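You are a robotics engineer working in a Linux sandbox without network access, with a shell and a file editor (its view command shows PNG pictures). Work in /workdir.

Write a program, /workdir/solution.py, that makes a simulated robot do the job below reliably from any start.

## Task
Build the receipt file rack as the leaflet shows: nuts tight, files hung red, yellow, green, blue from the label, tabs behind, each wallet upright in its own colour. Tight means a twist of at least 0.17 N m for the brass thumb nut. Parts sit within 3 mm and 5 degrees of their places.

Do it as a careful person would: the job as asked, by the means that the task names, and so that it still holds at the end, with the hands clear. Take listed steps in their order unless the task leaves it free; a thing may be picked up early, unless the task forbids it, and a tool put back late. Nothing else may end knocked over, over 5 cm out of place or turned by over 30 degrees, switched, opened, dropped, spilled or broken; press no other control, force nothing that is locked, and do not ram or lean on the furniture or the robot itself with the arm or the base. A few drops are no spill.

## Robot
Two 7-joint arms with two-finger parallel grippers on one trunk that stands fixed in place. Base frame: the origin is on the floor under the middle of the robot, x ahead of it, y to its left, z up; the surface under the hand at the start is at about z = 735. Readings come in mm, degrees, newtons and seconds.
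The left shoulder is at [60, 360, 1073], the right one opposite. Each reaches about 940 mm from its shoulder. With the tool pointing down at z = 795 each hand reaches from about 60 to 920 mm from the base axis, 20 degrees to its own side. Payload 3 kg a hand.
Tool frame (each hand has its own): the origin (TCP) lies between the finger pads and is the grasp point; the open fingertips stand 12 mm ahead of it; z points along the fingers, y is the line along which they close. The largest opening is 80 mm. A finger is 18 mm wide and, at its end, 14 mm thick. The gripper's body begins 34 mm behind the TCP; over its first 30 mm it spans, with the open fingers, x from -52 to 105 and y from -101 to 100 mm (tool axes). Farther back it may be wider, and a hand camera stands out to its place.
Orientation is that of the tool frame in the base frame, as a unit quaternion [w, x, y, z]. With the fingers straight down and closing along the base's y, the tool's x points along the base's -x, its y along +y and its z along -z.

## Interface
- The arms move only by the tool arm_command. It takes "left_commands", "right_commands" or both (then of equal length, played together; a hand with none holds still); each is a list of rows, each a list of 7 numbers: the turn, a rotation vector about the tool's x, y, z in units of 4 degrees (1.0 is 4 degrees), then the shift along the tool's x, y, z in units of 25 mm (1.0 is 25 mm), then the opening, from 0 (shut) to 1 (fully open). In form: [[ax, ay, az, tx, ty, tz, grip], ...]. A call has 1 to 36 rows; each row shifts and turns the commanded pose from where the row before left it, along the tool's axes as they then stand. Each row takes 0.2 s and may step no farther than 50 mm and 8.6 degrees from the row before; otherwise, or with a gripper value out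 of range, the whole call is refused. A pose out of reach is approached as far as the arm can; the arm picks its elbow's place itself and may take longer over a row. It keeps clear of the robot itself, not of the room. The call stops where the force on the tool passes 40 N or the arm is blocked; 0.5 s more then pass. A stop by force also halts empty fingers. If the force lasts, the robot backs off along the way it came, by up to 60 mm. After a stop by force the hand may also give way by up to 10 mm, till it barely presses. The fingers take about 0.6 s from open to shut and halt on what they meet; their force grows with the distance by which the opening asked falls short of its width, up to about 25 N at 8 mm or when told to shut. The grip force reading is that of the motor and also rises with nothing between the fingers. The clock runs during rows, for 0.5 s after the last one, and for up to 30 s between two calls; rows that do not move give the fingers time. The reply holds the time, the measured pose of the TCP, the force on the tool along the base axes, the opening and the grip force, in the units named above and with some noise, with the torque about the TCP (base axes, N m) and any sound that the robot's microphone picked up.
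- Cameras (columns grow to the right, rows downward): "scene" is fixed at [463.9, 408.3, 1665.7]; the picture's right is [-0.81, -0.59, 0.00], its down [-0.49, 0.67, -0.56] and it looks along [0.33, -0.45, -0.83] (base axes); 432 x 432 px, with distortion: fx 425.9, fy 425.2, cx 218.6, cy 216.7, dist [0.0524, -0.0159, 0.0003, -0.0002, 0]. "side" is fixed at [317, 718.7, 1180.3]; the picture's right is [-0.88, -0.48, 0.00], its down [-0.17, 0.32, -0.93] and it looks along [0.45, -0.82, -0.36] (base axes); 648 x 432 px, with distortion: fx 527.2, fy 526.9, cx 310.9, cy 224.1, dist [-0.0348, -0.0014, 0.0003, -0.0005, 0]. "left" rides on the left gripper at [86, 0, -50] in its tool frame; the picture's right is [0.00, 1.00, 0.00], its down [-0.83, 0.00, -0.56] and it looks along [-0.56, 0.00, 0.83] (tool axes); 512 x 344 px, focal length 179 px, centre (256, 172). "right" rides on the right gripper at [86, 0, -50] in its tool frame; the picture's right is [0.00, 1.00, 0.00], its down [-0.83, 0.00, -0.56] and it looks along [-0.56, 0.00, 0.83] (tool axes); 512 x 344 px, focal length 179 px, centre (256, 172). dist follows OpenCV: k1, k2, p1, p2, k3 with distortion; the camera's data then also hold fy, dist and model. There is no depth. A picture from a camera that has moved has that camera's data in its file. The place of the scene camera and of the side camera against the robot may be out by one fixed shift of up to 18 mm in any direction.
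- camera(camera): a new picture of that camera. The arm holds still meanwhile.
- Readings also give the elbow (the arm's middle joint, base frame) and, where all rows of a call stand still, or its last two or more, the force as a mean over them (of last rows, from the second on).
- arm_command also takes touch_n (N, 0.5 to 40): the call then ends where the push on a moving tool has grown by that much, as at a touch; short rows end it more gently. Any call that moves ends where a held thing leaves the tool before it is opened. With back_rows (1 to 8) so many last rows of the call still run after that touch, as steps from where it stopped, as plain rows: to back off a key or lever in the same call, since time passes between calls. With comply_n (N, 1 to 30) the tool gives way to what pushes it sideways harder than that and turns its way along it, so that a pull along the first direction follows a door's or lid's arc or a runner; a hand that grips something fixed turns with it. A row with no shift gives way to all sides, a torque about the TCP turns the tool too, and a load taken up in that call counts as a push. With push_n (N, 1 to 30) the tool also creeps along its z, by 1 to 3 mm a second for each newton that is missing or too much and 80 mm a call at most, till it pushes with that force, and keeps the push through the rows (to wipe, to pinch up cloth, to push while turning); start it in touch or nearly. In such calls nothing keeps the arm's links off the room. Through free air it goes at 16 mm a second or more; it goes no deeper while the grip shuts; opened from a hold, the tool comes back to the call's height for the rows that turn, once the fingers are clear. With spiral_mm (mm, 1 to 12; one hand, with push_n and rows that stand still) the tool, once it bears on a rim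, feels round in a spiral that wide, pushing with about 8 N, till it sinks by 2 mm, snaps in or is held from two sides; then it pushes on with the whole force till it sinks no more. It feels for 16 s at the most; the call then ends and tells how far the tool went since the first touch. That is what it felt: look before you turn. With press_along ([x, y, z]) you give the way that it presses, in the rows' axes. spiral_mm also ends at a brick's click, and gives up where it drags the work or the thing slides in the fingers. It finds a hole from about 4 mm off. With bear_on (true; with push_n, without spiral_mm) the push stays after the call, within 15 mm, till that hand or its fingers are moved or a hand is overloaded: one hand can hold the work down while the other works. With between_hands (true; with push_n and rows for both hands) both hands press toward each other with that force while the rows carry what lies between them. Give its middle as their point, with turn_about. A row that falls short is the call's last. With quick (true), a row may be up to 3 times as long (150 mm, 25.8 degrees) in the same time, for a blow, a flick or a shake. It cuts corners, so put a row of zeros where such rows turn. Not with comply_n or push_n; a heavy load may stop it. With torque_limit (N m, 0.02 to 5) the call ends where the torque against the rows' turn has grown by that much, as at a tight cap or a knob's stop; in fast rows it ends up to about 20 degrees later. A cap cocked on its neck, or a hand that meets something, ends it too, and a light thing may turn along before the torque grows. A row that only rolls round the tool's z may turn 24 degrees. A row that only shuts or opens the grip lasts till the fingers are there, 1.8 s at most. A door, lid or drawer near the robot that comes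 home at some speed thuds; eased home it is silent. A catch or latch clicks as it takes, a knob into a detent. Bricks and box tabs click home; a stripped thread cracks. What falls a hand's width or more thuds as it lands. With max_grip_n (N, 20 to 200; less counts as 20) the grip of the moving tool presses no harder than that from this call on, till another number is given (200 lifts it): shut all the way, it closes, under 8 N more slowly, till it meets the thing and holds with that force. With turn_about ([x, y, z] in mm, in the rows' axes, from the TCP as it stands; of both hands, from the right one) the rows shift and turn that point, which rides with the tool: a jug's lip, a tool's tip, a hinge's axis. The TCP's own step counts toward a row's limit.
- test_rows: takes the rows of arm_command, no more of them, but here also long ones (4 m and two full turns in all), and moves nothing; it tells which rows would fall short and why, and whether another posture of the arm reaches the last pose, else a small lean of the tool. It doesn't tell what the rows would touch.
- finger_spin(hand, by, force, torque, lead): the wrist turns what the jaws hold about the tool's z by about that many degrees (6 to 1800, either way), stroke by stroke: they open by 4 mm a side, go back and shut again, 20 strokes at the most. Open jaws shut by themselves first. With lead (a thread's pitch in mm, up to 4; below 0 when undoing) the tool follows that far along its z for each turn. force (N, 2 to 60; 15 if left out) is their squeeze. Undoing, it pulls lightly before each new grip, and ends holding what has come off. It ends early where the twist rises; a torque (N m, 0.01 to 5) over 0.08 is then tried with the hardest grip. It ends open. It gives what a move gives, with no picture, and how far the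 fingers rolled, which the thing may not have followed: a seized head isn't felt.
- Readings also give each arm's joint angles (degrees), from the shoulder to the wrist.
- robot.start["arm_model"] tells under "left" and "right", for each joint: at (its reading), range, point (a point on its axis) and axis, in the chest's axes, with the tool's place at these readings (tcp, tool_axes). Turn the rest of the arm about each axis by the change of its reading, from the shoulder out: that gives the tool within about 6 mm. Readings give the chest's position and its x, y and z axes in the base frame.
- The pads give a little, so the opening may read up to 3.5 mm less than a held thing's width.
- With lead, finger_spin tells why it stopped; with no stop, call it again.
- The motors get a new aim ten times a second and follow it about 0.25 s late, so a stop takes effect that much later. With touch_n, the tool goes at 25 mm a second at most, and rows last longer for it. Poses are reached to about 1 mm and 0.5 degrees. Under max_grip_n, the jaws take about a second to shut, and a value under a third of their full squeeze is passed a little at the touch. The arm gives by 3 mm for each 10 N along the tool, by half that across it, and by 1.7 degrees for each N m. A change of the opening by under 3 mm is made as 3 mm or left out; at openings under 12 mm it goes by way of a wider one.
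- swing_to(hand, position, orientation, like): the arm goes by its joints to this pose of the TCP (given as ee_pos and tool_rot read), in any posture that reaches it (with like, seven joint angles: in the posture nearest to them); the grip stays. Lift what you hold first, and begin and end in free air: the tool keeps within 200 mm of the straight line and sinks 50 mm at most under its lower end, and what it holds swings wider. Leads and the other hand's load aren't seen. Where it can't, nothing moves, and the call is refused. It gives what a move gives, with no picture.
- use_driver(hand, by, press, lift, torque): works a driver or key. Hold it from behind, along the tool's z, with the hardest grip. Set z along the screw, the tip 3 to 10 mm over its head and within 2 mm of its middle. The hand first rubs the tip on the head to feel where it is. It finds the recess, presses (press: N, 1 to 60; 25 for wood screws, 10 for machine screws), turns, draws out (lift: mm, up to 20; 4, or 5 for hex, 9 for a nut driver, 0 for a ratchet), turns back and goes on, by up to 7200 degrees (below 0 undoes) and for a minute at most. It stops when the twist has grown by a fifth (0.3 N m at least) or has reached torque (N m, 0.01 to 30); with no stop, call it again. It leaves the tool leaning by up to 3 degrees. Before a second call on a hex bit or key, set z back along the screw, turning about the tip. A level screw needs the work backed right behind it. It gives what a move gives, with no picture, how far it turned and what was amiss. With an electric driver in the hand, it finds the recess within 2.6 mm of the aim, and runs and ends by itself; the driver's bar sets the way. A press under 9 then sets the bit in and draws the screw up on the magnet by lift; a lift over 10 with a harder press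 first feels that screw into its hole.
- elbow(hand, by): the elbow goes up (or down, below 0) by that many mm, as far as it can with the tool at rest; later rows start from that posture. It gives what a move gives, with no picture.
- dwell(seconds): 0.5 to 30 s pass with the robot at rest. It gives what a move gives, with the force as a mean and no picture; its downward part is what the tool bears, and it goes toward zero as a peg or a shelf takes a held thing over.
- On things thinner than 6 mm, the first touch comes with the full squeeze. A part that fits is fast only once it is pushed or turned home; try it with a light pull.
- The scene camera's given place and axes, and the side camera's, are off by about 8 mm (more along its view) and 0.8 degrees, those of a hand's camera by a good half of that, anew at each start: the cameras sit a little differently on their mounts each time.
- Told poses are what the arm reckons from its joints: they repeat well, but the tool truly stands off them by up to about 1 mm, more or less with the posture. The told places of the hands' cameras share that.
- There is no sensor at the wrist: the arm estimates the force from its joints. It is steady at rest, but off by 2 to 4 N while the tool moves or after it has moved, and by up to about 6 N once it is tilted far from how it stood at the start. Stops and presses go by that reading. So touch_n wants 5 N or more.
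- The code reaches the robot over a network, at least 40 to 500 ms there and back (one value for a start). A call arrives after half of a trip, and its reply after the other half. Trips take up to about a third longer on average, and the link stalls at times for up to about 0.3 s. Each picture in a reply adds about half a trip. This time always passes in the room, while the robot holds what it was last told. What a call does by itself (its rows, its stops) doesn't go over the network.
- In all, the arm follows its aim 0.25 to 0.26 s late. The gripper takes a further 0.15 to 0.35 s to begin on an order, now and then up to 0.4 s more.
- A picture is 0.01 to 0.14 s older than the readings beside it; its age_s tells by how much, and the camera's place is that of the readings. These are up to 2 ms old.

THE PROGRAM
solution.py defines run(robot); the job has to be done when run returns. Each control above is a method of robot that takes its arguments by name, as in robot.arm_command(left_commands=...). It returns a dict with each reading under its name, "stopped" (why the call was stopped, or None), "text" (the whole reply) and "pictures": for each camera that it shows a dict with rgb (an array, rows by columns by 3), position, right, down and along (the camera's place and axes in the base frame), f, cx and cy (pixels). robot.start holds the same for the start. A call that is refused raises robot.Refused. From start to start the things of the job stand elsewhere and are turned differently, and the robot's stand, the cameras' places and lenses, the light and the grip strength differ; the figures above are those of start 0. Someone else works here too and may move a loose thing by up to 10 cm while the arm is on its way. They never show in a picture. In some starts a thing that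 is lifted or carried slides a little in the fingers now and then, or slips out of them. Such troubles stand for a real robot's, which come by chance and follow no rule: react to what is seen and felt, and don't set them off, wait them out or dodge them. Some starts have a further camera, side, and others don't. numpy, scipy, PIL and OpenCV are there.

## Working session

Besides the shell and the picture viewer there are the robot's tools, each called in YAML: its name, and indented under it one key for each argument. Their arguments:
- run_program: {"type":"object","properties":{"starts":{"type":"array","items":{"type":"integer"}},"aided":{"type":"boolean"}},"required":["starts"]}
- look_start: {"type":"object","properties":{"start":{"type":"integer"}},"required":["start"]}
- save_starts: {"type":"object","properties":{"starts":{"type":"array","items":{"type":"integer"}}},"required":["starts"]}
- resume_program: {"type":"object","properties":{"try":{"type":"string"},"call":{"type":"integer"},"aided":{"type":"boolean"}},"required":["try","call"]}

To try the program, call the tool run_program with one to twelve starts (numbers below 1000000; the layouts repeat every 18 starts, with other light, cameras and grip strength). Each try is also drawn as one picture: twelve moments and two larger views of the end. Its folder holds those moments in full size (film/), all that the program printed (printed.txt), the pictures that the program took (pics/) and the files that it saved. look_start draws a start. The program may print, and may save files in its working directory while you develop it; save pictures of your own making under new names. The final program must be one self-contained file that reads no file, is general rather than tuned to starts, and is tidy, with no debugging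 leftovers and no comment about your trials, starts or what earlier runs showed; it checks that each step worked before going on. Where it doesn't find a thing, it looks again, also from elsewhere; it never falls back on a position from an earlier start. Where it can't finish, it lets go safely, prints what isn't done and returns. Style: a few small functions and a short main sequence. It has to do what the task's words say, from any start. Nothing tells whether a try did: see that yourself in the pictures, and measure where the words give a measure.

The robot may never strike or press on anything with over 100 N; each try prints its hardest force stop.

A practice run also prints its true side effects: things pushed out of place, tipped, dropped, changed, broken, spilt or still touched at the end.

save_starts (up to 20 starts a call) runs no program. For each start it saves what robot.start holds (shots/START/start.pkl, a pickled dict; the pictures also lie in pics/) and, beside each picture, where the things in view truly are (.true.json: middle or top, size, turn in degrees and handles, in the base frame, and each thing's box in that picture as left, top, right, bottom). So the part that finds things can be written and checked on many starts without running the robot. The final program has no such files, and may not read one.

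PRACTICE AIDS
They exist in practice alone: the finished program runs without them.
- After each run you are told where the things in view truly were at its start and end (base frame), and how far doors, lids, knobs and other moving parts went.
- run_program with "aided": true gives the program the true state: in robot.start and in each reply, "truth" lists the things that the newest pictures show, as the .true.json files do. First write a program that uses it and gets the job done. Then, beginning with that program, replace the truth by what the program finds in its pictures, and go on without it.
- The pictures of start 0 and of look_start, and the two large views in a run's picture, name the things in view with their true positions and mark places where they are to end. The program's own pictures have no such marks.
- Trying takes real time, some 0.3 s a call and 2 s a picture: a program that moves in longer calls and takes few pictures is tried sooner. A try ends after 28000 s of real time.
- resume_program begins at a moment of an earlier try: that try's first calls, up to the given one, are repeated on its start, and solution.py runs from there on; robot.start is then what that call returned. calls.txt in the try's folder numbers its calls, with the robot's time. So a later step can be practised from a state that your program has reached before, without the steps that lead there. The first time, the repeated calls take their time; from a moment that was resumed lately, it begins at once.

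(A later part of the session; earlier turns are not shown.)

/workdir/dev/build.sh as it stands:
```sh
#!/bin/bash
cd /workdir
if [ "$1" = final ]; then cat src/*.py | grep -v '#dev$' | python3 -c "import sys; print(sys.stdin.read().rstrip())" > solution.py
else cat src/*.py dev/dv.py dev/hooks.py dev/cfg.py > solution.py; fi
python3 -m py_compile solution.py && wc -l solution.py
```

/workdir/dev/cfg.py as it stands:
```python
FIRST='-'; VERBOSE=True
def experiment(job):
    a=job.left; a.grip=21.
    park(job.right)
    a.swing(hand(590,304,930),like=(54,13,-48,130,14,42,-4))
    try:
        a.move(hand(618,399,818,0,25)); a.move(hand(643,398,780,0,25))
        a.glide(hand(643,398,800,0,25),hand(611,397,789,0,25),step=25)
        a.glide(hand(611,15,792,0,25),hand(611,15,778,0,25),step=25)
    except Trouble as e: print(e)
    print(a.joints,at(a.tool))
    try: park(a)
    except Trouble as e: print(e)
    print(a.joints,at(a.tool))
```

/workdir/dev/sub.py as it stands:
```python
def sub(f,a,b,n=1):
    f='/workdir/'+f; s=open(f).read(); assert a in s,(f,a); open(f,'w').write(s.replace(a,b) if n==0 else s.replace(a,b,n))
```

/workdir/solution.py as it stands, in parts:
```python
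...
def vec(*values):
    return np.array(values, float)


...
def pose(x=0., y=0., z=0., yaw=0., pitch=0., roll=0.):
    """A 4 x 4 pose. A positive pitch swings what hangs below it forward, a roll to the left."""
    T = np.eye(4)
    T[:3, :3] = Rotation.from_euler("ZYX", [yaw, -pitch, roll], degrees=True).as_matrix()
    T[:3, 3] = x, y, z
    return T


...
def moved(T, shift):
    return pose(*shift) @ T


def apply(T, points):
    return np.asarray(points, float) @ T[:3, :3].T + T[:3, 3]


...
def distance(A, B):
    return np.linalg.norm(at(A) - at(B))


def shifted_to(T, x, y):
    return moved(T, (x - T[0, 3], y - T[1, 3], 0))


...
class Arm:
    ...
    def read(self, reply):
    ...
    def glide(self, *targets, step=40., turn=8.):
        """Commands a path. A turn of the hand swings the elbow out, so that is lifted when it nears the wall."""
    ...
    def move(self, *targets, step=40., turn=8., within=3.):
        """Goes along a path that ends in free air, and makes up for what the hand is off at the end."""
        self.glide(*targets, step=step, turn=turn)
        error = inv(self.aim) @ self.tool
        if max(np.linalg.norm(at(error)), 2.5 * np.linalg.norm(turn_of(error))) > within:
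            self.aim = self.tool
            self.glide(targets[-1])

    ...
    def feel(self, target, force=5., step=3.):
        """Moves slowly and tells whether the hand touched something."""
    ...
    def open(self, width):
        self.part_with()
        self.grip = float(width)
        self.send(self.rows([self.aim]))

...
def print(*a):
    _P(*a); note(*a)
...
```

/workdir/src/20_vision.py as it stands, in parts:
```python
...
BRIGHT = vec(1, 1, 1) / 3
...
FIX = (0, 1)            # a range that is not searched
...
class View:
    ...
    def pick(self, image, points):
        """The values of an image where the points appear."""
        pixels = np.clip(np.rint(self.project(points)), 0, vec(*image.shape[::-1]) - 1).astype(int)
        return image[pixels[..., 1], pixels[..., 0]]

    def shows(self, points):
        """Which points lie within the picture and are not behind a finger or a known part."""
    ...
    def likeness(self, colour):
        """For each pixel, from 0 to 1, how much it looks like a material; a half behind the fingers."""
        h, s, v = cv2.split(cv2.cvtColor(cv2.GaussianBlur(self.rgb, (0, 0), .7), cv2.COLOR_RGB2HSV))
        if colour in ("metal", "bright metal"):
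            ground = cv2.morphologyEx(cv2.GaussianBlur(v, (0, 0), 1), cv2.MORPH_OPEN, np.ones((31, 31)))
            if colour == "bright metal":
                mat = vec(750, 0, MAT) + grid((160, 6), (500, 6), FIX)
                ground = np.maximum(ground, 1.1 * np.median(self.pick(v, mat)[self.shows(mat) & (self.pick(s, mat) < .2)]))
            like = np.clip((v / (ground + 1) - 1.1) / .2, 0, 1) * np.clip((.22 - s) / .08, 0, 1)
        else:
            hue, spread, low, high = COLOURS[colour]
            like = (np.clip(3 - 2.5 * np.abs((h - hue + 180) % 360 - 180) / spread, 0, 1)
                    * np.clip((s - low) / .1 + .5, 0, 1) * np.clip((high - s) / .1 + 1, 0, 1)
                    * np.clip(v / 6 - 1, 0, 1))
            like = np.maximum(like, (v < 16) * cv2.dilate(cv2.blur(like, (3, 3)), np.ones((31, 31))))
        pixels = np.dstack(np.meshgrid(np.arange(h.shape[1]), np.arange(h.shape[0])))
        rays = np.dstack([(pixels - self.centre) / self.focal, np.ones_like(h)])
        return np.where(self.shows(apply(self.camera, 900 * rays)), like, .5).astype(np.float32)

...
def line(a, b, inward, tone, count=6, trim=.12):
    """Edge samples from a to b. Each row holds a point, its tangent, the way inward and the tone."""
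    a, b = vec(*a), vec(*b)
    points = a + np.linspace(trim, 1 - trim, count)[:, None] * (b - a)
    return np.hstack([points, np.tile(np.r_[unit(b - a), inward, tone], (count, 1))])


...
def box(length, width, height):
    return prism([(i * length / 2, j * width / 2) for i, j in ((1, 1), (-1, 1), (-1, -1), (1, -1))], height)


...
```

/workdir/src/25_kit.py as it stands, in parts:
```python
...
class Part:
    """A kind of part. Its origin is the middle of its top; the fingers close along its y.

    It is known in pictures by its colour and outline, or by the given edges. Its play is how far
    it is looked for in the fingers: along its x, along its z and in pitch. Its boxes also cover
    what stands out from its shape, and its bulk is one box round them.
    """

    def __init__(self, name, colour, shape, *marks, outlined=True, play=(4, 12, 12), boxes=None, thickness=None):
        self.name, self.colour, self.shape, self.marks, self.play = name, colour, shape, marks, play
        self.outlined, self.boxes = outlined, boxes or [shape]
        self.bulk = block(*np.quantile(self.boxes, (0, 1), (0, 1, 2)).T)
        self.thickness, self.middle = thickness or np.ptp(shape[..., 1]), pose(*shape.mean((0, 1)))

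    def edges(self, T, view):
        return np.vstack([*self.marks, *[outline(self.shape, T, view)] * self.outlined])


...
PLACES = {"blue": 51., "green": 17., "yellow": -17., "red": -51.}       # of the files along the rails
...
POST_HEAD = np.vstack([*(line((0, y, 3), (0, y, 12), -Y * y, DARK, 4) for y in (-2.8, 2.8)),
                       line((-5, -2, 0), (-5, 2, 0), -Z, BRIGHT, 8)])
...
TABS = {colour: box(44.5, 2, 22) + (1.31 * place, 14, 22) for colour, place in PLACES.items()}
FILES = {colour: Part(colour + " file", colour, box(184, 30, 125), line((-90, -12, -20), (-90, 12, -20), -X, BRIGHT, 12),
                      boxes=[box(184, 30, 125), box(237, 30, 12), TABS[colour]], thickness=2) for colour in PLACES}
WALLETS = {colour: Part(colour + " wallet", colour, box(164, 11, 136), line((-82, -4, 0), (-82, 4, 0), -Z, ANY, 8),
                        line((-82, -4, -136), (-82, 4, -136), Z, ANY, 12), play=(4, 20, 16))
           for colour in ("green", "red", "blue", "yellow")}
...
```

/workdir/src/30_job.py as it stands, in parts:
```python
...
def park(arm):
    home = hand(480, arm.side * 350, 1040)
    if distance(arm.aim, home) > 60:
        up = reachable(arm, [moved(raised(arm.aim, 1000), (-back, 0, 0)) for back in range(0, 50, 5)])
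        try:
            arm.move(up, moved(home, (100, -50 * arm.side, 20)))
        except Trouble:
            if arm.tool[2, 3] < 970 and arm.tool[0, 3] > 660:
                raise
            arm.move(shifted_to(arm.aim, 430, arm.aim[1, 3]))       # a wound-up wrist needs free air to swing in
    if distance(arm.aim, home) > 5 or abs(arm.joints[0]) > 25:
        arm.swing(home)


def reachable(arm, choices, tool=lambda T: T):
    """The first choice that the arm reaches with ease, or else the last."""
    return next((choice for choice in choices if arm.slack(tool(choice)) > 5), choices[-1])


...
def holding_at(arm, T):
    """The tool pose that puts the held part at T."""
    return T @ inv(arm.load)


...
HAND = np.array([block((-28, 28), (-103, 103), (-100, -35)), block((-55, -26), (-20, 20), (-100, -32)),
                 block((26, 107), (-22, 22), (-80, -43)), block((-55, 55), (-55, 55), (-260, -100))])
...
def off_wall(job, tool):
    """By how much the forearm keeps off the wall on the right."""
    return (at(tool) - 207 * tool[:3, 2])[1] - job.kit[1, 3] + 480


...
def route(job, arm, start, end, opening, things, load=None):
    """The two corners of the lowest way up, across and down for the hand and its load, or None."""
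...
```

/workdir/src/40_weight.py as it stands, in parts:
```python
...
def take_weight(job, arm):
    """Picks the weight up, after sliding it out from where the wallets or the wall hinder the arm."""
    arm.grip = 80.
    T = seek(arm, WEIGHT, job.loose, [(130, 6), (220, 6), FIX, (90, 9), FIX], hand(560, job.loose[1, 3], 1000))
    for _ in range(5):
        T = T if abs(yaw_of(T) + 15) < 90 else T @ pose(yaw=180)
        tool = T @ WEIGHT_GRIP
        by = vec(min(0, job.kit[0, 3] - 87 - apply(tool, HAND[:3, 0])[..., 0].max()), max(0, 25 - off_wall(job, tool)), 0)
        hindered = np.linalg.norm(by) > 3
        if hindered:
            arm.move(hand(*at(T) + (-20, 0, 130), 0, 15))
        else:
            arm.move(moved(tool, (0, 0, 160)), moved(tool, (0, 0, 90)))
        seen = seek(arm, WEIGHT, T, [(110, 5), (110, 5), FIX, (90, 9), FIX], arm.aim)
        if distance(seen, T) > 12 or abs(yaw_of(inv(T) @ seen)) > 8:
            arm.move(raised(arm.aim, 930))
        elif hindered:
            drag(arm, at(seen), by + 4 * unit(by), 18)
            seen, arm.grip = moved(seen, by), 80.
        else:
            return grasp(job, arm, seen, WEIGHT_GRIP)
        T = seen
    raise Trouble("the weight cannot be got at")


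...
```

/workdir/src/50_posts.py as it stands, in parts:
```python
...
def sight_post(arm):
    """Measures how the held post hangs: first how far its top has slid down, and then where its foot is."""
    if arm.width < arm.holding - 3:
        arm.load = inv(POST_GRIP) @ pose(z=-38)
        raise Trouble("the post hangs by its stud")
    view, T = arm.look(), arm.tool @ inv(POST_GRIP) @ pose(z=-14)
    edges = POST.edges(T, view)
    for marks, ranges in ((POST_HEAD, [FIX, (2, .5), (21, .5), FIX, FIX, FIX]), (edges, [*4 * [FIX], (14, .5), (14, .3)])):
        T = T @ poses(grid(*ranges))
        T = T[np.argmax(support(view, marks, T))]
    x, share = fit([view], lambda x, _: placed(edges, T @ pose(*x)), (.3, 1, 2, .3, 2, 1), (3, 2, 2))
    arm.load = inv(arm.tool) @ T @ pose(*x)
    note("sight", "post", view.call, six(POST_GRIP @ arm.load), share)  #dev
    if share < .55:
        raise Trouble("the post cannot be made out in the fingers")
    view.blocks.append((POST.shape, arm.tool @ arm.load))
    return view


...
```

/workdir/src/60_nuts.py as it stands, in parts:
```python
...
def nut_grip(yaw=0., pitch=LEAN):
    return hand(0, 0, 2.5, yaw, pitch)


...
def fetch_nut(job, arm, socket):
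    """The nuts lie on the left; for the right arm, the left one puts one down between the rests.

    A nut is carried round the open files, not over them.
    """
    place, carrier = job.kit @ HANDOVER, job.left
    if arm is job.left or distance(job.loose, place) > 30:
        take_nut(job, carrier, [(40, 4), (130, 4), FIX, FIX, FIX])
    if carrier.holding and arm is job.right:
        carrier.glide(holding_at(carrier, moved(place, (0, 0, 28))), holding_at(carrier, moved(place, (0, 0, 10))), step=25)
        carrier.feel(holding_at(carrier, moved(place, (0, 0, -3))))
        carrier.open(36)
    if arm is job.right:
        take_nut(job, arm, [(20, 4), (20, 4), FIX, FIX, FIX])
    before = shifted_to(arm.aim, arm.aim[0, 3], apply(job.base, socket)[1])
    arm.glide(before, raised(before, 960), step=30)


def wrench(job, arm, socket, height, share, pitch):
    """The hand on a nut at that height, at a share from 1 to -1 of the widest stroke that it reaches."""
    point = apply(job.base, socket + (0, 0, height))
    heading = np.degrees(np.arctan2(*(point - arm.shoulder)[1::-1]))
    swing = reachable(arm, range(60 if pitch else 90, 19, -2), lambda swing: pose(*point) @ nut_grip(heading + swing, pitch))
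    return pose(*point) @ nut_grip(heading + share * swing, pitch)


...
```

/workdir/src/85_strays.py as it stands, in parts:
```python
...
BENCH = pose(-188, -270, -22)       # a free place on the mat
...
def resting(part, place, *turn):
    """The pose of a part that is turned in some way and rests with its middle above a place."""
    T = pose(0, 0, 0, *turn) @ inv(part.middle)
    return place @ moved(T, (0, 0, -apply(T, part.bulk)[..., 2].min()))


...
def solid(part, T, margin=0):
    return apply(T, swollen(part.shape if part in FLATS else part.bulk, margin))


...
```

```bash
cd /workdir; cat src/85_strays.py src/90_main.py; cat dev/hooks.py; cat dev/sum.sh
```

```text
# ---------------------------------------------------------------- finding a part that has slipped

FLIPS = [pose(), pose(yaw=180), pose(pitch=180), pose(roll=180)]
FLATS = [*FILES.values(), *WALLETS.values()]

# Turns about its middle that leave a part as good as it was.
TURNS = {WEIGHT: FLIPS, RAIL: FLIPS, **dict.fromkeys((POST, NUT), [pose(yaw=yaw) for yaw in range(0, 360, 15)]),
         **dict.fromkeys(FILES.values(), FLIPS[:1]), **dict.fromkeys(WALLETS.values(), FLIPS[:2])}

# What tells a part's top from its bottom: the stud, the collar, the tab and the label.
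BOSSES = {POST: prism(circle(0, 3, ANY, 8)[:, :2], 13) + 13 * Z,
          NUT: prism(circle(0, 6.5, ANY, 12)[:, :2], 3.5) - 10.5 * Z,
          **{FILES[colour]: tab for colour, tab in TABS.items()},
          **dict.fromkeys(WALLETS.values(), box(53, 11, 12) - 5 * Z)}
POST_FACE = Part("post", "bright metal", box(1, 12, 152))       # a fallen post's other faces only mirror the ground


def look_from(job, arm, ideal, things):
    """A view from the free place that is nearest to an ideal one."""
    for shift in sorted(grid((200, 25), (100, 25), (100, 25)) + (-200, 0, 100), key=np.linalg.norm):
        for stand in (hand(*ideal + shift, 0, pitch) for pitch in (0, 15)):
            way = fits(job, arm, stand, 80, things, 12) and route(job, arm, arm.aim, stand, 80, things)
            if way:
                arm.move(*way, stand)
                return arm.look()
    raise Trouble("no place is free to look from")


def survey(job, point, rise, *more):
    """Three views of a point from about that high above it, with known parts of a like colour masked."""
    arm, things = job.use(job.left if point[1] > job.kit[1, 3] else job.right), np.array([*obstacles(job), *more])
    arm.grip = 80.
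    views = [look_from(job, arm, point + vec(-back, aside, 0) * (20 + rise / 4) + (20, 0, rise), things)
             for back, aside in ((0, -1), (1.2, 0), (0, 1))]
    alike = (job.part.colour, "yellow") if job.part is NUT else (job.part.colour,)
    for view in views:
        view.blocks = [(part.bulk, T) for part, T in job.others() if part.colour in alike]
        view.blocks += [(LEAFLET, job.kit), (TABLE_FRONT, job.kit), (LABEL, job.base)] * ("metal" in alike)
    return views


def match(views, part, guess, radius):
    """The pose within a radius of a guess at which a part best explains the views, and whether it does so well."""
    rng, shape, size = np.random.default_rng(0), part.shape - at(part.middle), np.ptp(part.shape, axis=(0, 1))
    likes, sharps = [view.likeness(part.colour) for view in views], [view.sharpness() for view in views]
    centre, lever = guess @ part.middle, np.sqrt(size @ size - size ** 2)[::-1] / 115
    spots = (*at(centre)[:2], MAT + 90) + grid((radius, radius / 50), (radius, radius / 50), (96, 4))
    chance = np.prod([view.pick(like, spots) for view, like in zip(views, likes)], 0).astype(float) ** 2 + 1e-12
    T = np.tile(centre, (40000, 1, 1))
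    T[1:, :3, 3] = rng.choice(spots, len(T) - 1, p=chance / chance.sum())
    T[10000:, :3, :3] = Rotation.random(len(T) - 10000, rng).as_matrix()
    for step in np.geomspace(min(12, size.max() / 8), .7, 16):
        full, plain = np.mean([fill(view, like, shape, T, max(2, step), 3) for view, like in zip(views, likes)], 0)
        edged = np.mean([np.subtract(*fill(view, sharp, shape, T, 0, 3)) for view, sharp in zip(views, sharps)], 0)
        corners = spread(T, shape.reshape(-1, 3))
        beyond = np.maximum((500, -2000, MAT - 12) - corners, corners - (950, 2000, 1100)).clip(0).max((1, 2))
        order = np.argsort(beyond / 20 + .4 * np.abs(T[:, 2, :3]).sum(1) - full - plain - 2 * full * edged
                           + np.linalg.norm(T[:, :2, 3] - at(centre)[:2], axis=1) / 1000)
        kept, plain = T[order[:max(10, int(step * 20))]], plain[order[0]]
        noise = 2 * step * rng.standard_normal((1500, 6)) * rng.random((1500, 6)) ** 2 / np.r_[1, 1, 1, lever]
        T = np.concatenate([kept, rng.choice(kept, len(noise)) @ poses(noise)])
    T, edges = kept[0], [outline(shape, kept[0], view) for view in views]
    x, share = fit(views, lambda x, view: placed(edges[views.index(view)], T @ pose(*x)),
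                   np.r_[2, 2, 2, np.minimum(2 / lever, 2)], (3, 2, 1.5))
    note("match", part.name, [view.call for view in views], six(T @ pose(*x)), full[order[0]], plain, share)  #dev
    return T @ pose(*x) @ inv(part.middle), plain > .4 and share > .45


def middle_of(job):
    return at(job.loose @ job.part.middle)


def variants(part, T, turns):
    return [T @ part.middle @ turn @ inv(part.middle) for turn in turns]


def face_up(T):
    """The pose of a fallen post, rolled about its length till its x points up."""
    return T @ pose(yaw=np.degrees(np.arctan2(T[2, 1], T[2, 0])))


def hunt(job, aside):
    """Finds the part in work, however it lies, about where it was last or aside from there."""
    def unlikely(T):
        moves = np.linalg.norm((apply(T, part.shape[1]) - apply(job.loose, part.shape[1]))[:, :2], axis=1).mean()
        if part not in BOSSES:
            return moves
        if part is NUT and abs(T[2, 2]) > .9:
            return np.abs(obstacles(job)[..., 2].max((1, 2)) - apply(T, (0, 0, -7))[2] + 7).min()
        boss = np.mean([support(view, outline(BOSSES[part], T, view), T[None]) for view in views[:3]])
        return moves + 500 * (T[2, 2] < -.9) - 2000 * boss

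    part, views = job.part, survey(job, vec(*middle_of(job)[:2], MAT + 30) + aside, 250)
    T, found = match(views, part, moved(job.loose, aside), 200)
    if found and part in (POST, NUT):
        views = survey(job, at(T @ part.middle), 70, apply(T, part.bulk)) + views
        if part is POST and abs(T[2, 2]) < .65:
            T, found = match(views, POST_FACE, face_up(T) @ pose(6), 50)
            T = face_up(T) @ pose(-6)
        else:
            T, found = match(views, part, T, 25)
    if found:
        note("flips", vec(*map(unlikely, variants(part, T, FLIPS))))  #dev
        T = min(variants(part, T, FLIPS), key=unlikely)
        job.loose = min(variants(part, T, TURNS[part]), key=lambda T: angle(T, job.origin))
        note("hunted", part.name, six(job.loose), tilt_of(job.loose))  #dev
    return found


# ---------------------------------------------------------------- putting a part that has slipped to rights

BENCH = pose(-188, -270, -22)       # a free place on the mat

# Where a part may be pinched. A file is taken by one wall, since it cannot bear a grip across both.
FILE_WALLS = [*(block((-118, 118), (y - 1, y + 1), (-125, 0)) for y in (-14, 14)),
              *(block((x - 1, x + 1), (-15, 15), (-125, -20)) for x in (-91, 91))]
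HANDLES = {WEIGHT: [(x, 0, -6) for x in (0, -25, 25)], RAIL: [(x, 0, 0) for x in range(-60, 61, 30)],
           POST: [(0, 0, z) for z in range(-12, -150, -32)], NUT: [(0, 0, 0), (0, 0, -5)],
           **{part: [on_tab(colour), *((x, y, -8) for x in (0, -30, 30, -60, 60) for y in (-14, 14))]
              for colour, part in FILES.items()},
           **dict.fromkeys(WALLETS.values(), [(-37, 0, -8), (0, 0, 0), (37, 0, -8)]
                           + [(x, 0, z) for x in (-74, 74) for z in (-8, -40, -70, -128)])}


def resting(part, place, *turn):
    """The pose of a part that is turned in some way and rests with its middle above a place."""
    T = pose(0, 0, 0, *turn) @ inv(part.middle)
    return place @ moved(T, (0, 0, -apply(T, part.bulk)[..., 2].min()))


def homes(job):
    """Groups of poses for the part in work: first those from which it can be taken on, then the stages before."""
    part, front = job.part, job.kit @ pose(-185, 0, -14)
    if part is WEIGHT:
        return [[resting(part, job.kit @ BENCH @ pose(23))]]
    if part is RAIL:
        return [[resting(part, front @ pose(-5), 90)]]
    if part is POST:
        return [[resting(part, place, yaw, 90) for yaw in (90, -90)] for place in (job.kit @ BENCH, job.base @ pose(-55))]
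    if part is NUT:
        return [[resting(part, job.kit @ HANDOVER @ pose(z=-14), 0, pitch) for pitch in {tilt, -tilt}]
                for tilt in (0, 25, 38, 112, 180)]
    side, pitches = (1, [(0,)]) if part in FILES.values() else (-1, [(0,), (90, -90)])
    return [[resting(part, place, yaw, pitch) for yaw in (-70, 70) for pitch in group]
            for group in pitches for place in (job.kit @ pose(-185, 270 * side, -22), front)]


def ready(job):
    """Whether the usual steps can go on from where the part in work is."""
    part, T, things, (x, y, z) = job.part, job.loose, obstacles(job), at(inv(job.kit) @ job.loose)
    if tilt_of(T) > (12 if part is NUT else 4):
        return False
    if part is WEIGHT:
        return abs(z - 8) < 3 and x < -80 and y < -150 or distance(T, job.base @ pose(*POCKET + (0, 0, 14))) < 3
    if part is POST:
        return any(fits(job, arm, T @ POST_GRIP, 40, things) for arm in (job.left, job.right))
    if part is RAIL:
        return abs(z + 8) < 3 and abs(y) < 25 and abs(abs(yaw_of(T)) - 90) < 10
    if part is NUT:
        return x < -140 and y > -30 and len(free_turns(job, job.left, T)) > 1 or z > NUT_TOP - 4
    if abs(y) < 20 and z > FILE_TOP - 4:
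        return True
    return free_grips(job, T) if part in FILES.values() else fits(job, job.right, T @ WALLET_GRIP, 28, things, -3)


def put_down(arm, way, end):
    arm.move(way[0], raised(way[1], end[2, 3] + 45), moved(end, (0, 0, 45)), step=25, turn=6)
    arm.meets(moved(end, (0, 0, -8)), 5, 2)
    arm.open(arm.width + 14)
    arm.glide(arm.aim @ pose(z=-35))


def put_back(job, arm):
    """Gets rid of the held part: at a home if there is a way, and else on what lies below."""
    stands = [resting(POST, place, yaw) for place in (job.kit @ BENCH, job.base @ pose(-40)) for yaw in (0, -90, 90)]
    for home in stands if job.part is POST else sum(homes(job), []):
        end = holding_at(arm, home)
        way = route(job, arm, arm.aim, end, round(arm.width), obstacles(job), arm.load)
        if way and arm.follows(*way, end):
            return put_down(arm, way, end)
    try:
        arm.feel(moved(arm.aim, (0, 0, MAT - arm.aim[2, 3])))
    finally:
        arm.open(arm.width + 14)


def grips(job, group):
    """The ways to put the part at one of some homes, easiest first: the home, the part's pose and the hand's in it."""
    part, choices = job.part, []
    most, step, backs = ((120, 76), 15, (0, 4)) if part in FLATS else ((46, 46), 5, (0, 4, 8, 12))
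    leans = [pose(0, 0, 0, yaw, pitch) for yaw in (0, 180) for pitch in range(-180, 180, step)]
    for home, lean in ((home, lean) for home in group for lean in leans if tilt_of(home @ lean) < most[1]):
        for T in (T for T in variants(part, job.loose, TURNS[part]) if tilt_of(T @ lean) < most[0]):
            cost = sum(tilt_of(end) + (yaw_of(end) / 20) ** 2 for end in (T @ lean, home @ lean)) + 90 * abs(T[2, 1])
            choices += [(cost + np.linalg.norm(handle - at(part.middle)) / 6 + 2 * back, home, T,
                         moved(lean, handle) @ DOWN @ pose(z=-back)) for handle in HANDLES[part] for back in backs]
    return [choice[1:] for choice in sorted(choices, key=lambda choice: choice[0])]


def pinch(job, arm, way, T, grip):
    """Comes along the fingers to a part that lies anyhow, and takes hold."""
    arm.grip = job.part.thickness + 12
    arm.move(*way, T @ grip @ pose(z=-35), within=1.5)
    if arm.meets(T @ grip) and distance(arm.aim, T @ grip) > 3:
        raise Trouble(f"the fingers came down on the {job.part.name}")
    arm.shut(job.part.thickness, inv(T) @ arm.aim)


def solid(part, T, margin=0):
    return apply(T, swollen(part.shape if part in FLATS else part.bulk, margin))


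def room_for(job, arm, T, grip, things):
    """Whether the open hand has room to come along the fingers to a grip."""
    own = apply(T, [*FILE_WALLS, BOSSES[job.part]]) if job.part in FILES.values() else [solid(job.part, T)]
    things = np.array([*things, *own])
    return all(fits(job, arm, T @ grip @ pose(z=z), job.part.thickness + 12, things) for z in (0, -18, -35))


def transfer(job):
    """Takes the part as it lies and puts it down at the first home to which one grip leads; tells whether any did."""
    part, things, opening = job.part, obstacles(job), job.part.thickness + 12
    for group in homes(job):
        if any(distance(T, home) < 30 and angle(T, home) < 28 and (part is not NUT or tilt_of(home) > 45)
               for T in variants(part, job.loose, TURNS[part]) for home in group):
            break
        for home, T, grip in grips(job, group):
            for arm in (job.right, job.left):
                start, end = T @ grip, home @ grip
                if not (fits(job, arm, end, opening, things) and room_for(job, arm, T, grip, things)):
                    continue
                carry = route(job, arm, start, end, opening, things, inv(grip))
                way = carry and route(job, arm, arm.aim, start @ pose(z=-35), opening, np.array([*things, solid(part, T)]))
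                if way and arm.follows(*way, start, *carry, end):
                    note("transfer", arm.name, six(start @ DOWN), six(end @ DOWN), at(grip), carry[0][2, 3])  #dev
                    pinch(job, arm, way, T, grip)
                    put_down(arm, carry, holding_at(arm, home))
                    return True
    return False


def slideways(job, things):
    """The shifts by which the part can be slid, best first.

    A file or wallet that lies flat has to stand out over the table's edge; anything else needs room for a grip.
    """
    def cost(shift):
        if part in FLATS and tilt_of(job.loose) > 60:
            return np.hypot(3 * (x + shift[0] - front), abs(y + shift[1]) - 250)
        room = sum(any(room_for(job, arm, moved(T, shift), grip, things) for arm in (job.left, job.right))
                   for _, T, grip in choices[::len(choices) // 120 + 1])
        return np.abs(shift) @ (.4, .8, 0) + (-100 * min(room + 3, 9) if room else x + shift[0])

    part, shifts, (x, y, _) = job.part, [], apply(inv(job.kit), middle_of(job))
    body, front = solid(part, job.loose, -2), -222 if part in FLATS else -190
    underside = body[..., 2].max() - np.ptp(part.shape, axis=(0, 1)).min() + 5
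    fences = np.array([thing for thing in things if thing[..., 2].max() > underside and not collide(body, thing)])
    for way in (pose(yaw=yaw)[:3, 0] for yaw in range(0, 360, 15)):
        for shift in np.outer(range(15, 330, 12), way):
            if collide(body + shift, fences) or x + shift[0] < front or abs(y + shift[1]) > max(400, abs(y) + 1):
                break
            shifts.append(shift)
    choices = [choice for group in homes(job)[:2 if part in FLATS else None] for choice in grips(job, group)]
    return sorted(shifts, key=cost)


def touches(job):
    """Poses in which the shut fingertips touch the part's upper face, the handiest first. A standing file has none."""
    if job.part in FILES.values() and abs(job.loose[2, 1]) < .7:
        return []
    T, half = job.loose @ job.part.middle, np.ptp(job.part.shape, axis=(0, 1)) / 2
    up = np.eye(3)[np.argmax(np.abs(T[2, :3]))]
    spots = np.unique(grid(*3 * [(1, .5)]) * np.abs(half - 16) * (1 - up), axis=0) + up * half * np.sign(T[2, :3])
    tools = [hand(*point, *turn) @ pose(z=-12.5) for point in apply(T, spots)
             for turn in grid((90, 45), (20, 20), (20, 20))]
    return sorted(tools, key=lambda tool: tilt_of(tool @ DOWN) + abs(yaw_of(tool)) / 10
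                  + np.linalg.norm(at(tool) - at(T) - .3 * half.max() * X) / 2)


def slide(job):
    """Slides the part under the shut fingertips to where it is easier to take, and tells whether there was a way."""
    things = obstacles(job)
    everything = np.array([*things, solid(job.part, job.loose)])
    starts = [(arm, tool) for tool in touches(job) for arm in (job.right, job.left)
              if fits(job, arm, moved(tool, (0, 0, 8)), 0, things, 4)]
    for shift in slideways(job, things) if starts else ():
        for arm, tool in starts[::len(starts) // 60 + 1]:
            low, high = ([moved(tool, along + rise * Z) for along in (shift, 0)] for rise in (8, 28))
            way = (low[0][0, 3] > job.kit[0, 3] - 205 and passable(job, arm, *low, 0, things, 4)
                   and passable(job, arm, *high, 0, everything, 3) and route(job, arm, arm.aim, high[0], 0, everything))
            if way and arm.follows(*way, *high, tool, low[0]):
                note("slide", arm.name, six(tool @ DOWN), shift)  #dev
                arm.grip = 0.
                arm.move(*way, *high, step=25, within=1.5)
                arm.feel(moved(tool, (0, 0, -12)), 5, 2)
                arm.press(arm.aim, 7)
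                job.loose = moved(job.loose, shift)
                arm.press(moved(arm.aim, shift), 7)
                arm.glide(high[0])
                return True
    return False


def rake(job):
    """Sweeps a nut out from among the standing files with the end of the nearest one, and tells whether it was there."""
    arm, (x, y, z) = job.left, at(inv(job.kit) @ job.loose)
    if job.part is not NUT or x < -150 or not 195 < y < 440 or z > 10:
        return False
    part, T = min((kept for kept in job.stock if kept[0] in FILES.values()), key=lambda kept: distance(kept[1], job.loose))
    tool, (ahead, aside, _) = moved(T @ file_grips(part)[0], 2 * Z), at(job.loose) - at(T)
    back, out, aside = max(0, ahead + 110), ahead - x - 55, aside - np.clip(aside, -6, 6)
    note("rake", part.name, back, out, aside)  #dev
    arm.grip = 13.
    arm.move(raised(tool, arm.aim[2, 3]), moved(tool, 40 * Z), within=1.5)
    if arm.meets(tool, 5, 5):
        raise Trouble(f"the fingers came down on the {part.name}")
    arm.open(0)
    arm.glide(*(moved(tool, (*shift, 2)) for shift in ((0, 0), (back, 0), (back, aside), (out, aside), (0, 0))), tool, step=8)
    arm.open(13)
    arm.glide(moved(tool, 45 * Z))
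    job.loose = moved(job.loose, X * (-158 - x))
    return True


def on_bench(job):
    """Whether the post lies across the mat, with room for the hand at its top."""
    x, y, z = apply(inv(job.kit @ BENCH), middle_of(job))
    return -24 < x < 9 and abs(y) < 70 and z < 10 and abs(job.loose[1, 2]) > .99


def erect_post(job, arm):
    """Takes the lying post near its top with the hand leaning one way, and stands it up by leaning the other way."""
    T, grip = face_up(job.loose) @ pose(yaw=180), hand(0, 0, -22, 0, 60) @ pose(z=-11.5)
    pinch(job, arm, [raised(T @ grip, 1000)], T, grip)
    end = holding_at(arm, resting(POST, job.kit @ BENCH @ pose(0, 30), -90))
    put_down(arm, (raised(arm.aim, MAT + 175), raised(end, MAT + 175)), end)


def free_hands(job):
    """Lets go of what is held and takes both hands away."""
    for arm in (job.left, job.right):
        arm.aim = arm.tool
        if arm.holding:
            put_back(job, arm)
        arm.open(min(80, arm.width + 8))
        park(arm)


def recover(job, aside):
    """Finds the part in work and makes it ready for the usual steps."""
    for _ in range(8):
        found = hunt(job, aside)
        if ready(job) and (found or not aside.any()):
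            x, y, z = at(job.loose)
            job.loose = pose(x, y, job.origin[2, 3] if abs(z - job.origin[2, 3]) < 5 else z, yaw_of(job.loose))
            return
        if not found:
            raise Trouble(f"the {job.part.name} is nowhere in sight")
        for arm in (job.left, job.right):
            park(arm)
        if job.part is POST and on_bench(job):
            erect_post(job, job.right)
        elif not (transfer(job) or slide(job) or rake(job)):
            raise Trouble(f"the {job.part.name} lies where the hands cannot get at it")
        aside = 0 * aside
    raise Trouble(f"the {job.part.name} cannot be put to rights")


# ---------------------------------------------------------------- the job

def steps(job):
    """The leaflet's steps: what each is called, the part that it fits, its function and that one's arguments."""
    return [("checking the left camera", None, calibrate, job.left),
            ("checking the right camera", None, calibrate, job.right),
            ("drawing the base forward", None, draw_base),
            ("finding the parts", None, take_stock),
            ("the weight", WEIGHT, set_weight),
            ("the far left post", POST, set_post, FAR_LEFT),
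            ("the near left post", POST, set_post, NEAR_LEFT),
            ("the near right post", POST, set_post, NEAR_RIGHT),
            ("the far right post", POST, set_post, FAR_RIGHT),
            ("the right rail", RAIL, set_rail, job.right),
            ("the left rail", RAIL, set_rail, job.left),
            ("the far left nut", NUT, set_nut, FAR_LEFT),
            ("the near left nut", NUT, set_nut, NEAR_LEFT),
            ("the far right nut", NUT, set_nut, FAR_RIGHT),
            ("the near right nut", NUT, set_nut, NEAR_RIGHT),
            *((f"the {part.name}", part, set_file) for part in FILES.values()),
            *((f"the {part.name}", part, set_wallet) for part in WALLETS.values())]


def issue(job, part):
    """Takes the next part of a kind off the stock; the weight and the nuts lie loose before the rows."""
    kept = [index for index, (other, _) in enumerate(job.stock) if other is part]
    if kept:
        return job.stock.pop(kept[0])[1]
    return job.kit @ (pose(-150, -330, 8) if part is WEIGHT else pose(-170, 290, -8))


def attempt(job, name, part, step, *arguments):
    """Does a step, several times over if need be, and tells whether it worked."""
    job.part = part
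    job.origin = job.loose = None if part is None else issue(job, part)
    for turn, aside in enumerate((0, 0, 0, -160, 0, 160, 0, -380, 0)):
        try:
            if turn:
                free_hands(job)
            if turn and part is not None:
                recover(job, aside * Y)
            seat = step(job, *arguments)
            job.fitted += [(part, seat)] * (part is not None)
            return True
        except (Trouble, job.robot.Refused) as trouble:
            print(f"{name}: {trouble}")
            report(job)  #dev
    return False


def withdraw(job):
    for _ in range(4):
        try:
            return free_hands(job)
        except (Trouble, job.robot.Refused) as trouble:
            print(f"taking the hands away: {trouble}")


def run(robot):
    job = Job(robot)
    todo = steps(job)
    while todo and attempt(job, *todo[0]):
        todo.pop(0)
    withdraw(job)
    print("Not done: " + ", ".join(step[0] for step in todo) if todo else "The rack is built.")



# ---- dev hooks
import traceback, time as _time
RESUME=None; AT=None; FIRST=None; LAST=None; VERBOSE=False; STOPLEN=60
def experiment(job): pass
def before(job,i,step): pass
CALLS=[0]; _LOG=open('log.txt','w'); _P=print; _ELB=open('elbow.txt','w')
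def note(*a):
    _P(f'[{CALLS[0]}]',*[np.round(x,2) if isinstance(x,(float,np.floating,np.ndarray)) else x for x in a],file=_LOG,flush=True)
def print(*a):
    _P(*a); note(*a)
class Counted:
    def __init__(s,r): s._r=r; s.start=r.start; s.Refused=r.Refused; s.last=r.start; s.truth={}
    def __getattr__(s,n):
        f=getattr(s._r,n)
        def g(**k):
            CALLS[0]+=1
            s.last=f(**k); return s.last
        return g
_send=Arm.send; DROP=[None,'']
def _logged(self,rows,**o):
    aim=self.aim
    if DROP[0] is not None and self.holding and not o and (DROP[1] in self.job.part.name):
        k=int(DROP[0]); DROP[0]-=len(rows)
        if k<len(rows) and k<34:
            DROP[0]=None; note('INJECT',self.job.part.name,k,len(rows))
            cut=[list(r) for r in rows[:k+3]]; cut+=[[0]*7 for _ in range(k+3-len(cut))]
            for r in cut[k:k+2]: r[6]=min(1,(self.holding+10)/80)
            self.robot.arm_command(**{self.name+'_commands':cut}); rows=[[0]*7]+rows[k+3:]
            try: _send(self,rows[:1])
            except Trouble: self.aim=self.tool; raise
        else: DROP[0]=max(0,DROP[0])
    try: return _send(self,rows,**o)
    finally:
        r=self.robot.last
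        print_=_P; print_(CALLS[0],self.name[0],six(self.tool@DOWN).round(0),'elbow',np.round(r[self.name+'_elbow']),'j',np.round(r[self.name+'_joint angles']),file=_ELB,flush=True)
        if VERBOSE or o or r['stopped']:
            note(' ',self.name[0],len(rows),' '.join(f'{k}={v}' for k,v in o.items() if k!='press_along'),'at',at(self.tool),'err',at(self.tool)-at(aim),turn_of(self.tool@inv(aim)).round(1),'f',self.force,'t',self.torque,'w',self.width,(r['stopped'] or '').replace('the force on the tool changed by as much as was asked','TOUCH').replace('stopped in ','')[:STOPLEN])
        extra=[l for l in r['text'].split('\n') if l.strip() and not l.startswith(('time_s','left_','right_','chest','left joints','right joints','stops so far','hardest press')) and l[:40] not in (r['stopped'] or '')]
        if extra: note('   TEXT',' | '.join(extra)[:400])
Arm.send=_logged
_look=Arm.look
def _kept(self,*a,**k):
    v=_look(self,*a,**k); v.call=CALLS[0]
    d=dict(v.__dict__); d['rgb']=d['rgb'].astype(np.float16)
    pickle.dump(dict(view=d,truth=self.robot.last.get('truth')),open(f'v{CALLS[0]}.pkl','wb'))
    return v
Arm.look=_kept
def report(job):
    note('  where',' <- '.join(f'{f.name}:{f.lineno}' for f in traceback.extract_tb(sys.exc_info()[2])[::-1][:7]))
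    try:
        for a in (job.left,job.right): note('REPORT',a.name,six(a.tool@DOWN).round(0),a.holding)
        r=job.robot.camera(camera='scene'); cv2.imwrite(f'scene{CALLS[0]}.png',r['pictures']['scene']['rgb'][...,::-1])
        pickle.dump(r.get('truth'),open(f'truth{CALLS[0]}.pkl','wb'))
        if job.part is not None: note('TRUTH',[(t['centre'],t['yaw'],t['tilt']) for t in r.get('truth') or [] if all(w in t['name'] for w in job.part.name.split())])
    except Exception as e: note('report failed',repr(e))
def save(job,name):
    job.right.send(job.right.rows([job.right.aim]))
    st=dict(calls=CALLS[0],job={k:v for k,v in job.__dict__.items() if k not in('robot','left','right')},
            arms={h:{k:v for k,v in getattr(job,h).__dict__.items() if k not in('robot','job','view')} for h in('left','right')})
    _pk(open(f'ck_{name}.pkl','wb')).dump(st); note('== checkpoint',name,'call',CALLS[0],'t',job.robot.last['time_s'])
def run(robot):
    robot=Counted(robot)
    if RESUME:
        st=_upk(open('/workdir/runs/'+RESUME+'.pkl','rb')).load(); CALLS[0]=st['calls']
        job=Job.__new__(Job); job.__dict__.update(st['job']); job.robot=robot
        for h in('left','right'):
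            a=Arm.__new__(Arm); a.__dict__.update(st['arms'][h]); a.robot=robot; a.job=job; a.joints=robot.start[h+'_joint angles']; setattr(job,h,a)
        if AT:
            CALLS[0]=AT
            for a in (job.left,job.right): a.read(robot.start); a.aim=a.tool; a.grip=a.width; a.holding=False
    else: job=Job(robot)
    try:
        S=steps(job)
        if FIRST!='-':
            for i in range(FIRST or 0,len(S) if LAST is None else LAST+1):
                before(job,i,S[i])
                if i>18 and not any(p is FILES[S[i][1].colour] for p,_ in job.fitted): continue
                if not attempt(job,*S[i]):
                    print('NOT DONE',S[i][0])
                    if i<15: break
                    withdraw(job); job.stock.append((job.part,job.loose))
                save(job,str(i))
            if LAST is None: withdraw(job)
        experiment(job)
    except Exception as e:
        note(' <- '.join(f'{f.name}:{f.lineno}' for f in traceback.extract_tb(e.__traceback__)[::-1][:6])); print('FAILED',repr(e)); report(job)
    save(job,'end')
#!/bin/bash
# summary of all runs of a batch: dev/sum.sh 036
cd /workdir
for d in runs/$1*; do echo "### $d  $(grep -c checkpoint $d/log.txt) ck; $(grep checkpoint $d/log.txt | tail -1 | sed 's/.*call/call/')"; grep "${4:-LOST\|FAILED\|^\[[0-9]*\] \(the\|checking\|drawing\|finding\|withdrawing\) .*: \|passed its limit\|blocked\|leant\|hunted\|transfer [lr]}" $d/log.txt | sed 's/  */ /g' | cut -c1-${2:-150} | head -${3:-12}; done
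```

```bash
cd /workdir; dev/build.sh final; awk 'length>120{print FILENAME":"FNR": "length}' solution.py; python3 -m pyflakes solution.py 2>&1 | head; python3 - <<'E'
import re,ast
s=open('solution.py').read(); t=ast.parse(s)
names=[]
for n in t.body:
    if isinstance(n,(ast.FunctionDef,ast.ClassDef)):
        names.append(n.name)
        if isinstance(n,ast.ClassDef): names+=[m.name for m in n.body if isinstance(m,ast.FunctionDef)]
    elif isinstance(n,ast.Assign):
        for tg in n.targets: names+=[x.id for x in ast.walk(tg) if isinstance(x,ast.Name)]
print([n for n in names if len(re.findall(r'\b'+n+r'\b',s))<2])
print(re.findall(r'\b(?:note|six|report)\(',s))
E
ls runs | tail -20; df -h /workdir /tmp | cat
```

```text
1819 solution.py
solution.py:317: 123
solution.py:562: 121
solution.py:865: 122
solution.py:958: 123
solution.py:1093: 124
solution.py:1106: 125
solution.py:1529: 122
solution.py:1623: 123
solution.py:1693: 121
solution.py:1697: 123
solution.py:1705: 126
python3.13: No module named pyflakes
['run']
[]
068_start118
068_start119
068_start120
068_start121
068_start122
068_start123
069_start114
069_start115
069_start122
069_start124
069_start125
069_start126
069_start127
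069_start128
069_start129
069_start130
069_start131
069_start132
070_start132
071_start132
Filesystem      Size  Used Avail Use% Mounted on
/dev/vda        252G   18G   64G  22% /
/dev/vda        252G   18G   64G  22% /
```

```bash
cd /workdir; cp -r src /tmp/src_bak_1135; python3 - <<'E'
exec(open('/workdir/dev/sub.py').read())
sub('src/20_vision.py','''                ground = np.maximum(ground, 1.1 * np.median(self.pick(v, mat)[self.shows(mat) & (self.pick(s, mat) < .2)]))
''','''                mat = mat[self.shows(mat) & (self.pick(s, mat) < .2)]
                ground = np.maximum(ground, 1.1 * np.median(self.pick(v, mat)))
''')
sub('src/25_kit.py','''FILES = {colour: Part(colour + " file", colour, box(184, 30, 125), line((-90, -12, -20), (-90, 12, -20), -X, BRIGHT, 12),
                      boxes=[box(184, 30, 125), box(237, 30, 12), TABS[colour]], thickness=2) for colour in PLACES}
''','''FILES = {colour: Part(colour + " file", colour, box(184, 30, 125),
                      line((-90, -12, -20), (-90, 12, -20), -X, BRIGHT, 12),
                      boxes=[box(184, 30, 125), box(237, 30, 12), TABS[colour]], thickness=2) for colour in PLACES}
''')
sub('src/40_weight.py','''        by = vec(min(0, job.kit[0, 3] - 87 - apply(tool, HAND[:3, 0])[..., 0].max()), max(0, 25 - off_wall(job, tool)), 0)
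''','''        foremost = apply(tool, HAND[:3, 0])[..., 0].max()
        by = vec(min(0, job.kit[0, 3] - 87 - foremost), max(0, 25 - off_wall(job, tool)), 0)
''')
sub('src/50_posts.py','''    for marks, ranges in ((POST_HEAD, [FIX, (2, .5), (21, .5), FIX, FIX, FIX]), (edges, [*4 * [FIX], (14, .5), (14, .3)])):
''','''    for marks, ranges in ((POST_HEAD, [FIX, (2, .5), (21, .5), FIX, FIX, FIX]),
                          (edges, [FIX, FIX, FIX, FIX, (14, .5), (14, .3)])):
''')
sub('src/60_nuts.py','''        carrier.glide(holding_at(carrier, moved(place, (0, 0, 28))), holding_at(carrier, moved(place, (0, 0, 10))), step=25)
        carrier.feel(holding_at(carrier, moved(place, (0, 0, -3))))
''','''        down = holding_at(carrier, place)
        carrier.glide(moved(down, (0, 0, 28)), moved(down, (0, 0, 10)), step=25)
        carrier.feel(moved(down, (0, 0, -3)))
''')
sub('src/60_nuts.py','''    point = apply(job.base, socket + (0, 0, height))
    heading = np.degrees(np.arctan2(*(point - arm.shoulder)[1::-1]))
    swing = reachable(arm, range(60 if pitch else 90, 19, -2), lambda swing: pose(*point) @ nut_grip(heading + swing, pitch))
    return pose(*point) @ nut_grip(heading + share * swing, pitch)
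''','''    def turned(swing):
        return pose(*point) @ nut_grip(heading + swing, pitch)

    point = apply(job.base, socket + (0, 0, height))
    heading = np.degrees(np.arctan2(*(point - arm.shoulder)[1::-1]))
    return turned(share * reachable(arm, range(60 if pitch else 90, 19, -2), turned))
''')
sub('src/85_strays.py','''        return [[resting(part, place, yaw, 90) for yaw in (90, -90)] for place in (job.kit @ BENCH, job.base @ pose(-55))]
''','''        return [[resting(part, place, yaw, 90) for yaw in (90, -90)]
                for place in (job.kit @ BENCH, job.base @ pose(-55))]
''')
sub('src/85_strays.py','''                way = carry and route(job, arm, arm.aim, start @ pose(z=-35), opening, np.array([*things, solid(part, T)]))
''','''                everything = np.array([*things, solid(part, T)])
                way = carry and route(job, arm, arm.aim, start @ pose(z=-35), opening, everything)
''')
sub('src/85_strays.py','''    """Sweeps a nut out from among the standing files with the end of the nearest one, and tells whether it was there."""
''','''    """Sweeps a nut out from among the standing files with the nearest one, and tells whether it was there."""
''')
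sub('src/85_strays.py','''    part, T = min((kept for kept in job.stock if kept[0] in FILES.values()), key=lambda kept: distance(kept[1], job.loose))
''','''    files = [(part, T) for part, T in job.stock if part in FILES.values()]
    part, T = min(files, key=lambda kept: distance(kept[1], job.loose))
''')
sub('src/85_strays.py','''    arm.glide(*(moved(tool, (*shift, 2)) for shift in ((0, 0), (back, 0), (back, aside), (out, aside), (0, 0))), tool, step=8)
''','''    sweep = [(0, 0), (back, 0), (back, aside), (out, aside), (0, 0)]
    arm.glide(*(moved(tool, (*shift, 2)) for shift in sweep), tool, step=8)
''')
sub('src/30_job.py','''            if arm.tool[2, 3] < 970 and arm.tool[0, 3] > 660:
                raise
            arm.move(shifted_to(arm.aim, 430, arm.aim[1, 3]))       # a wound-up wrist needs free air to swing in
''','''            if arm.tool[2, 3] < 970 and arm.tool[0, 3] > 660:
                raise
            if arm.tool[2, 3] < 970:
                arm.move(shifted_to(arm.aim, 430, arm.aim[1, 3]))       # a wound-up wrist needs free air to swing in
''')
sub('src/25_kit.py','''    It is known in pictures by its colour and outline, or by the given edges. Its play is how far
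    it is looked for in the fingers: along its x, along its z and in pitch. Its boxes also cover
    what stands out from its shape, and its bulk is one box round them.
''','''    It is known in pictures by its colour and outline, or by the given edges. Its play is how far
    it may have slid in the fingers: along its x, along its z and in pitch. Its boxes also cover
    what stands out from its shape, and its bulk is one box round them.
''')
E
dev/build.sh final; awk 'length>120{print FILENAME":"FNR": "length}' solution.py; echo LAST=None > dev/cfg.py; dev/build.sh dev
```

```text
1831 solution.py
1990 solution.py
```

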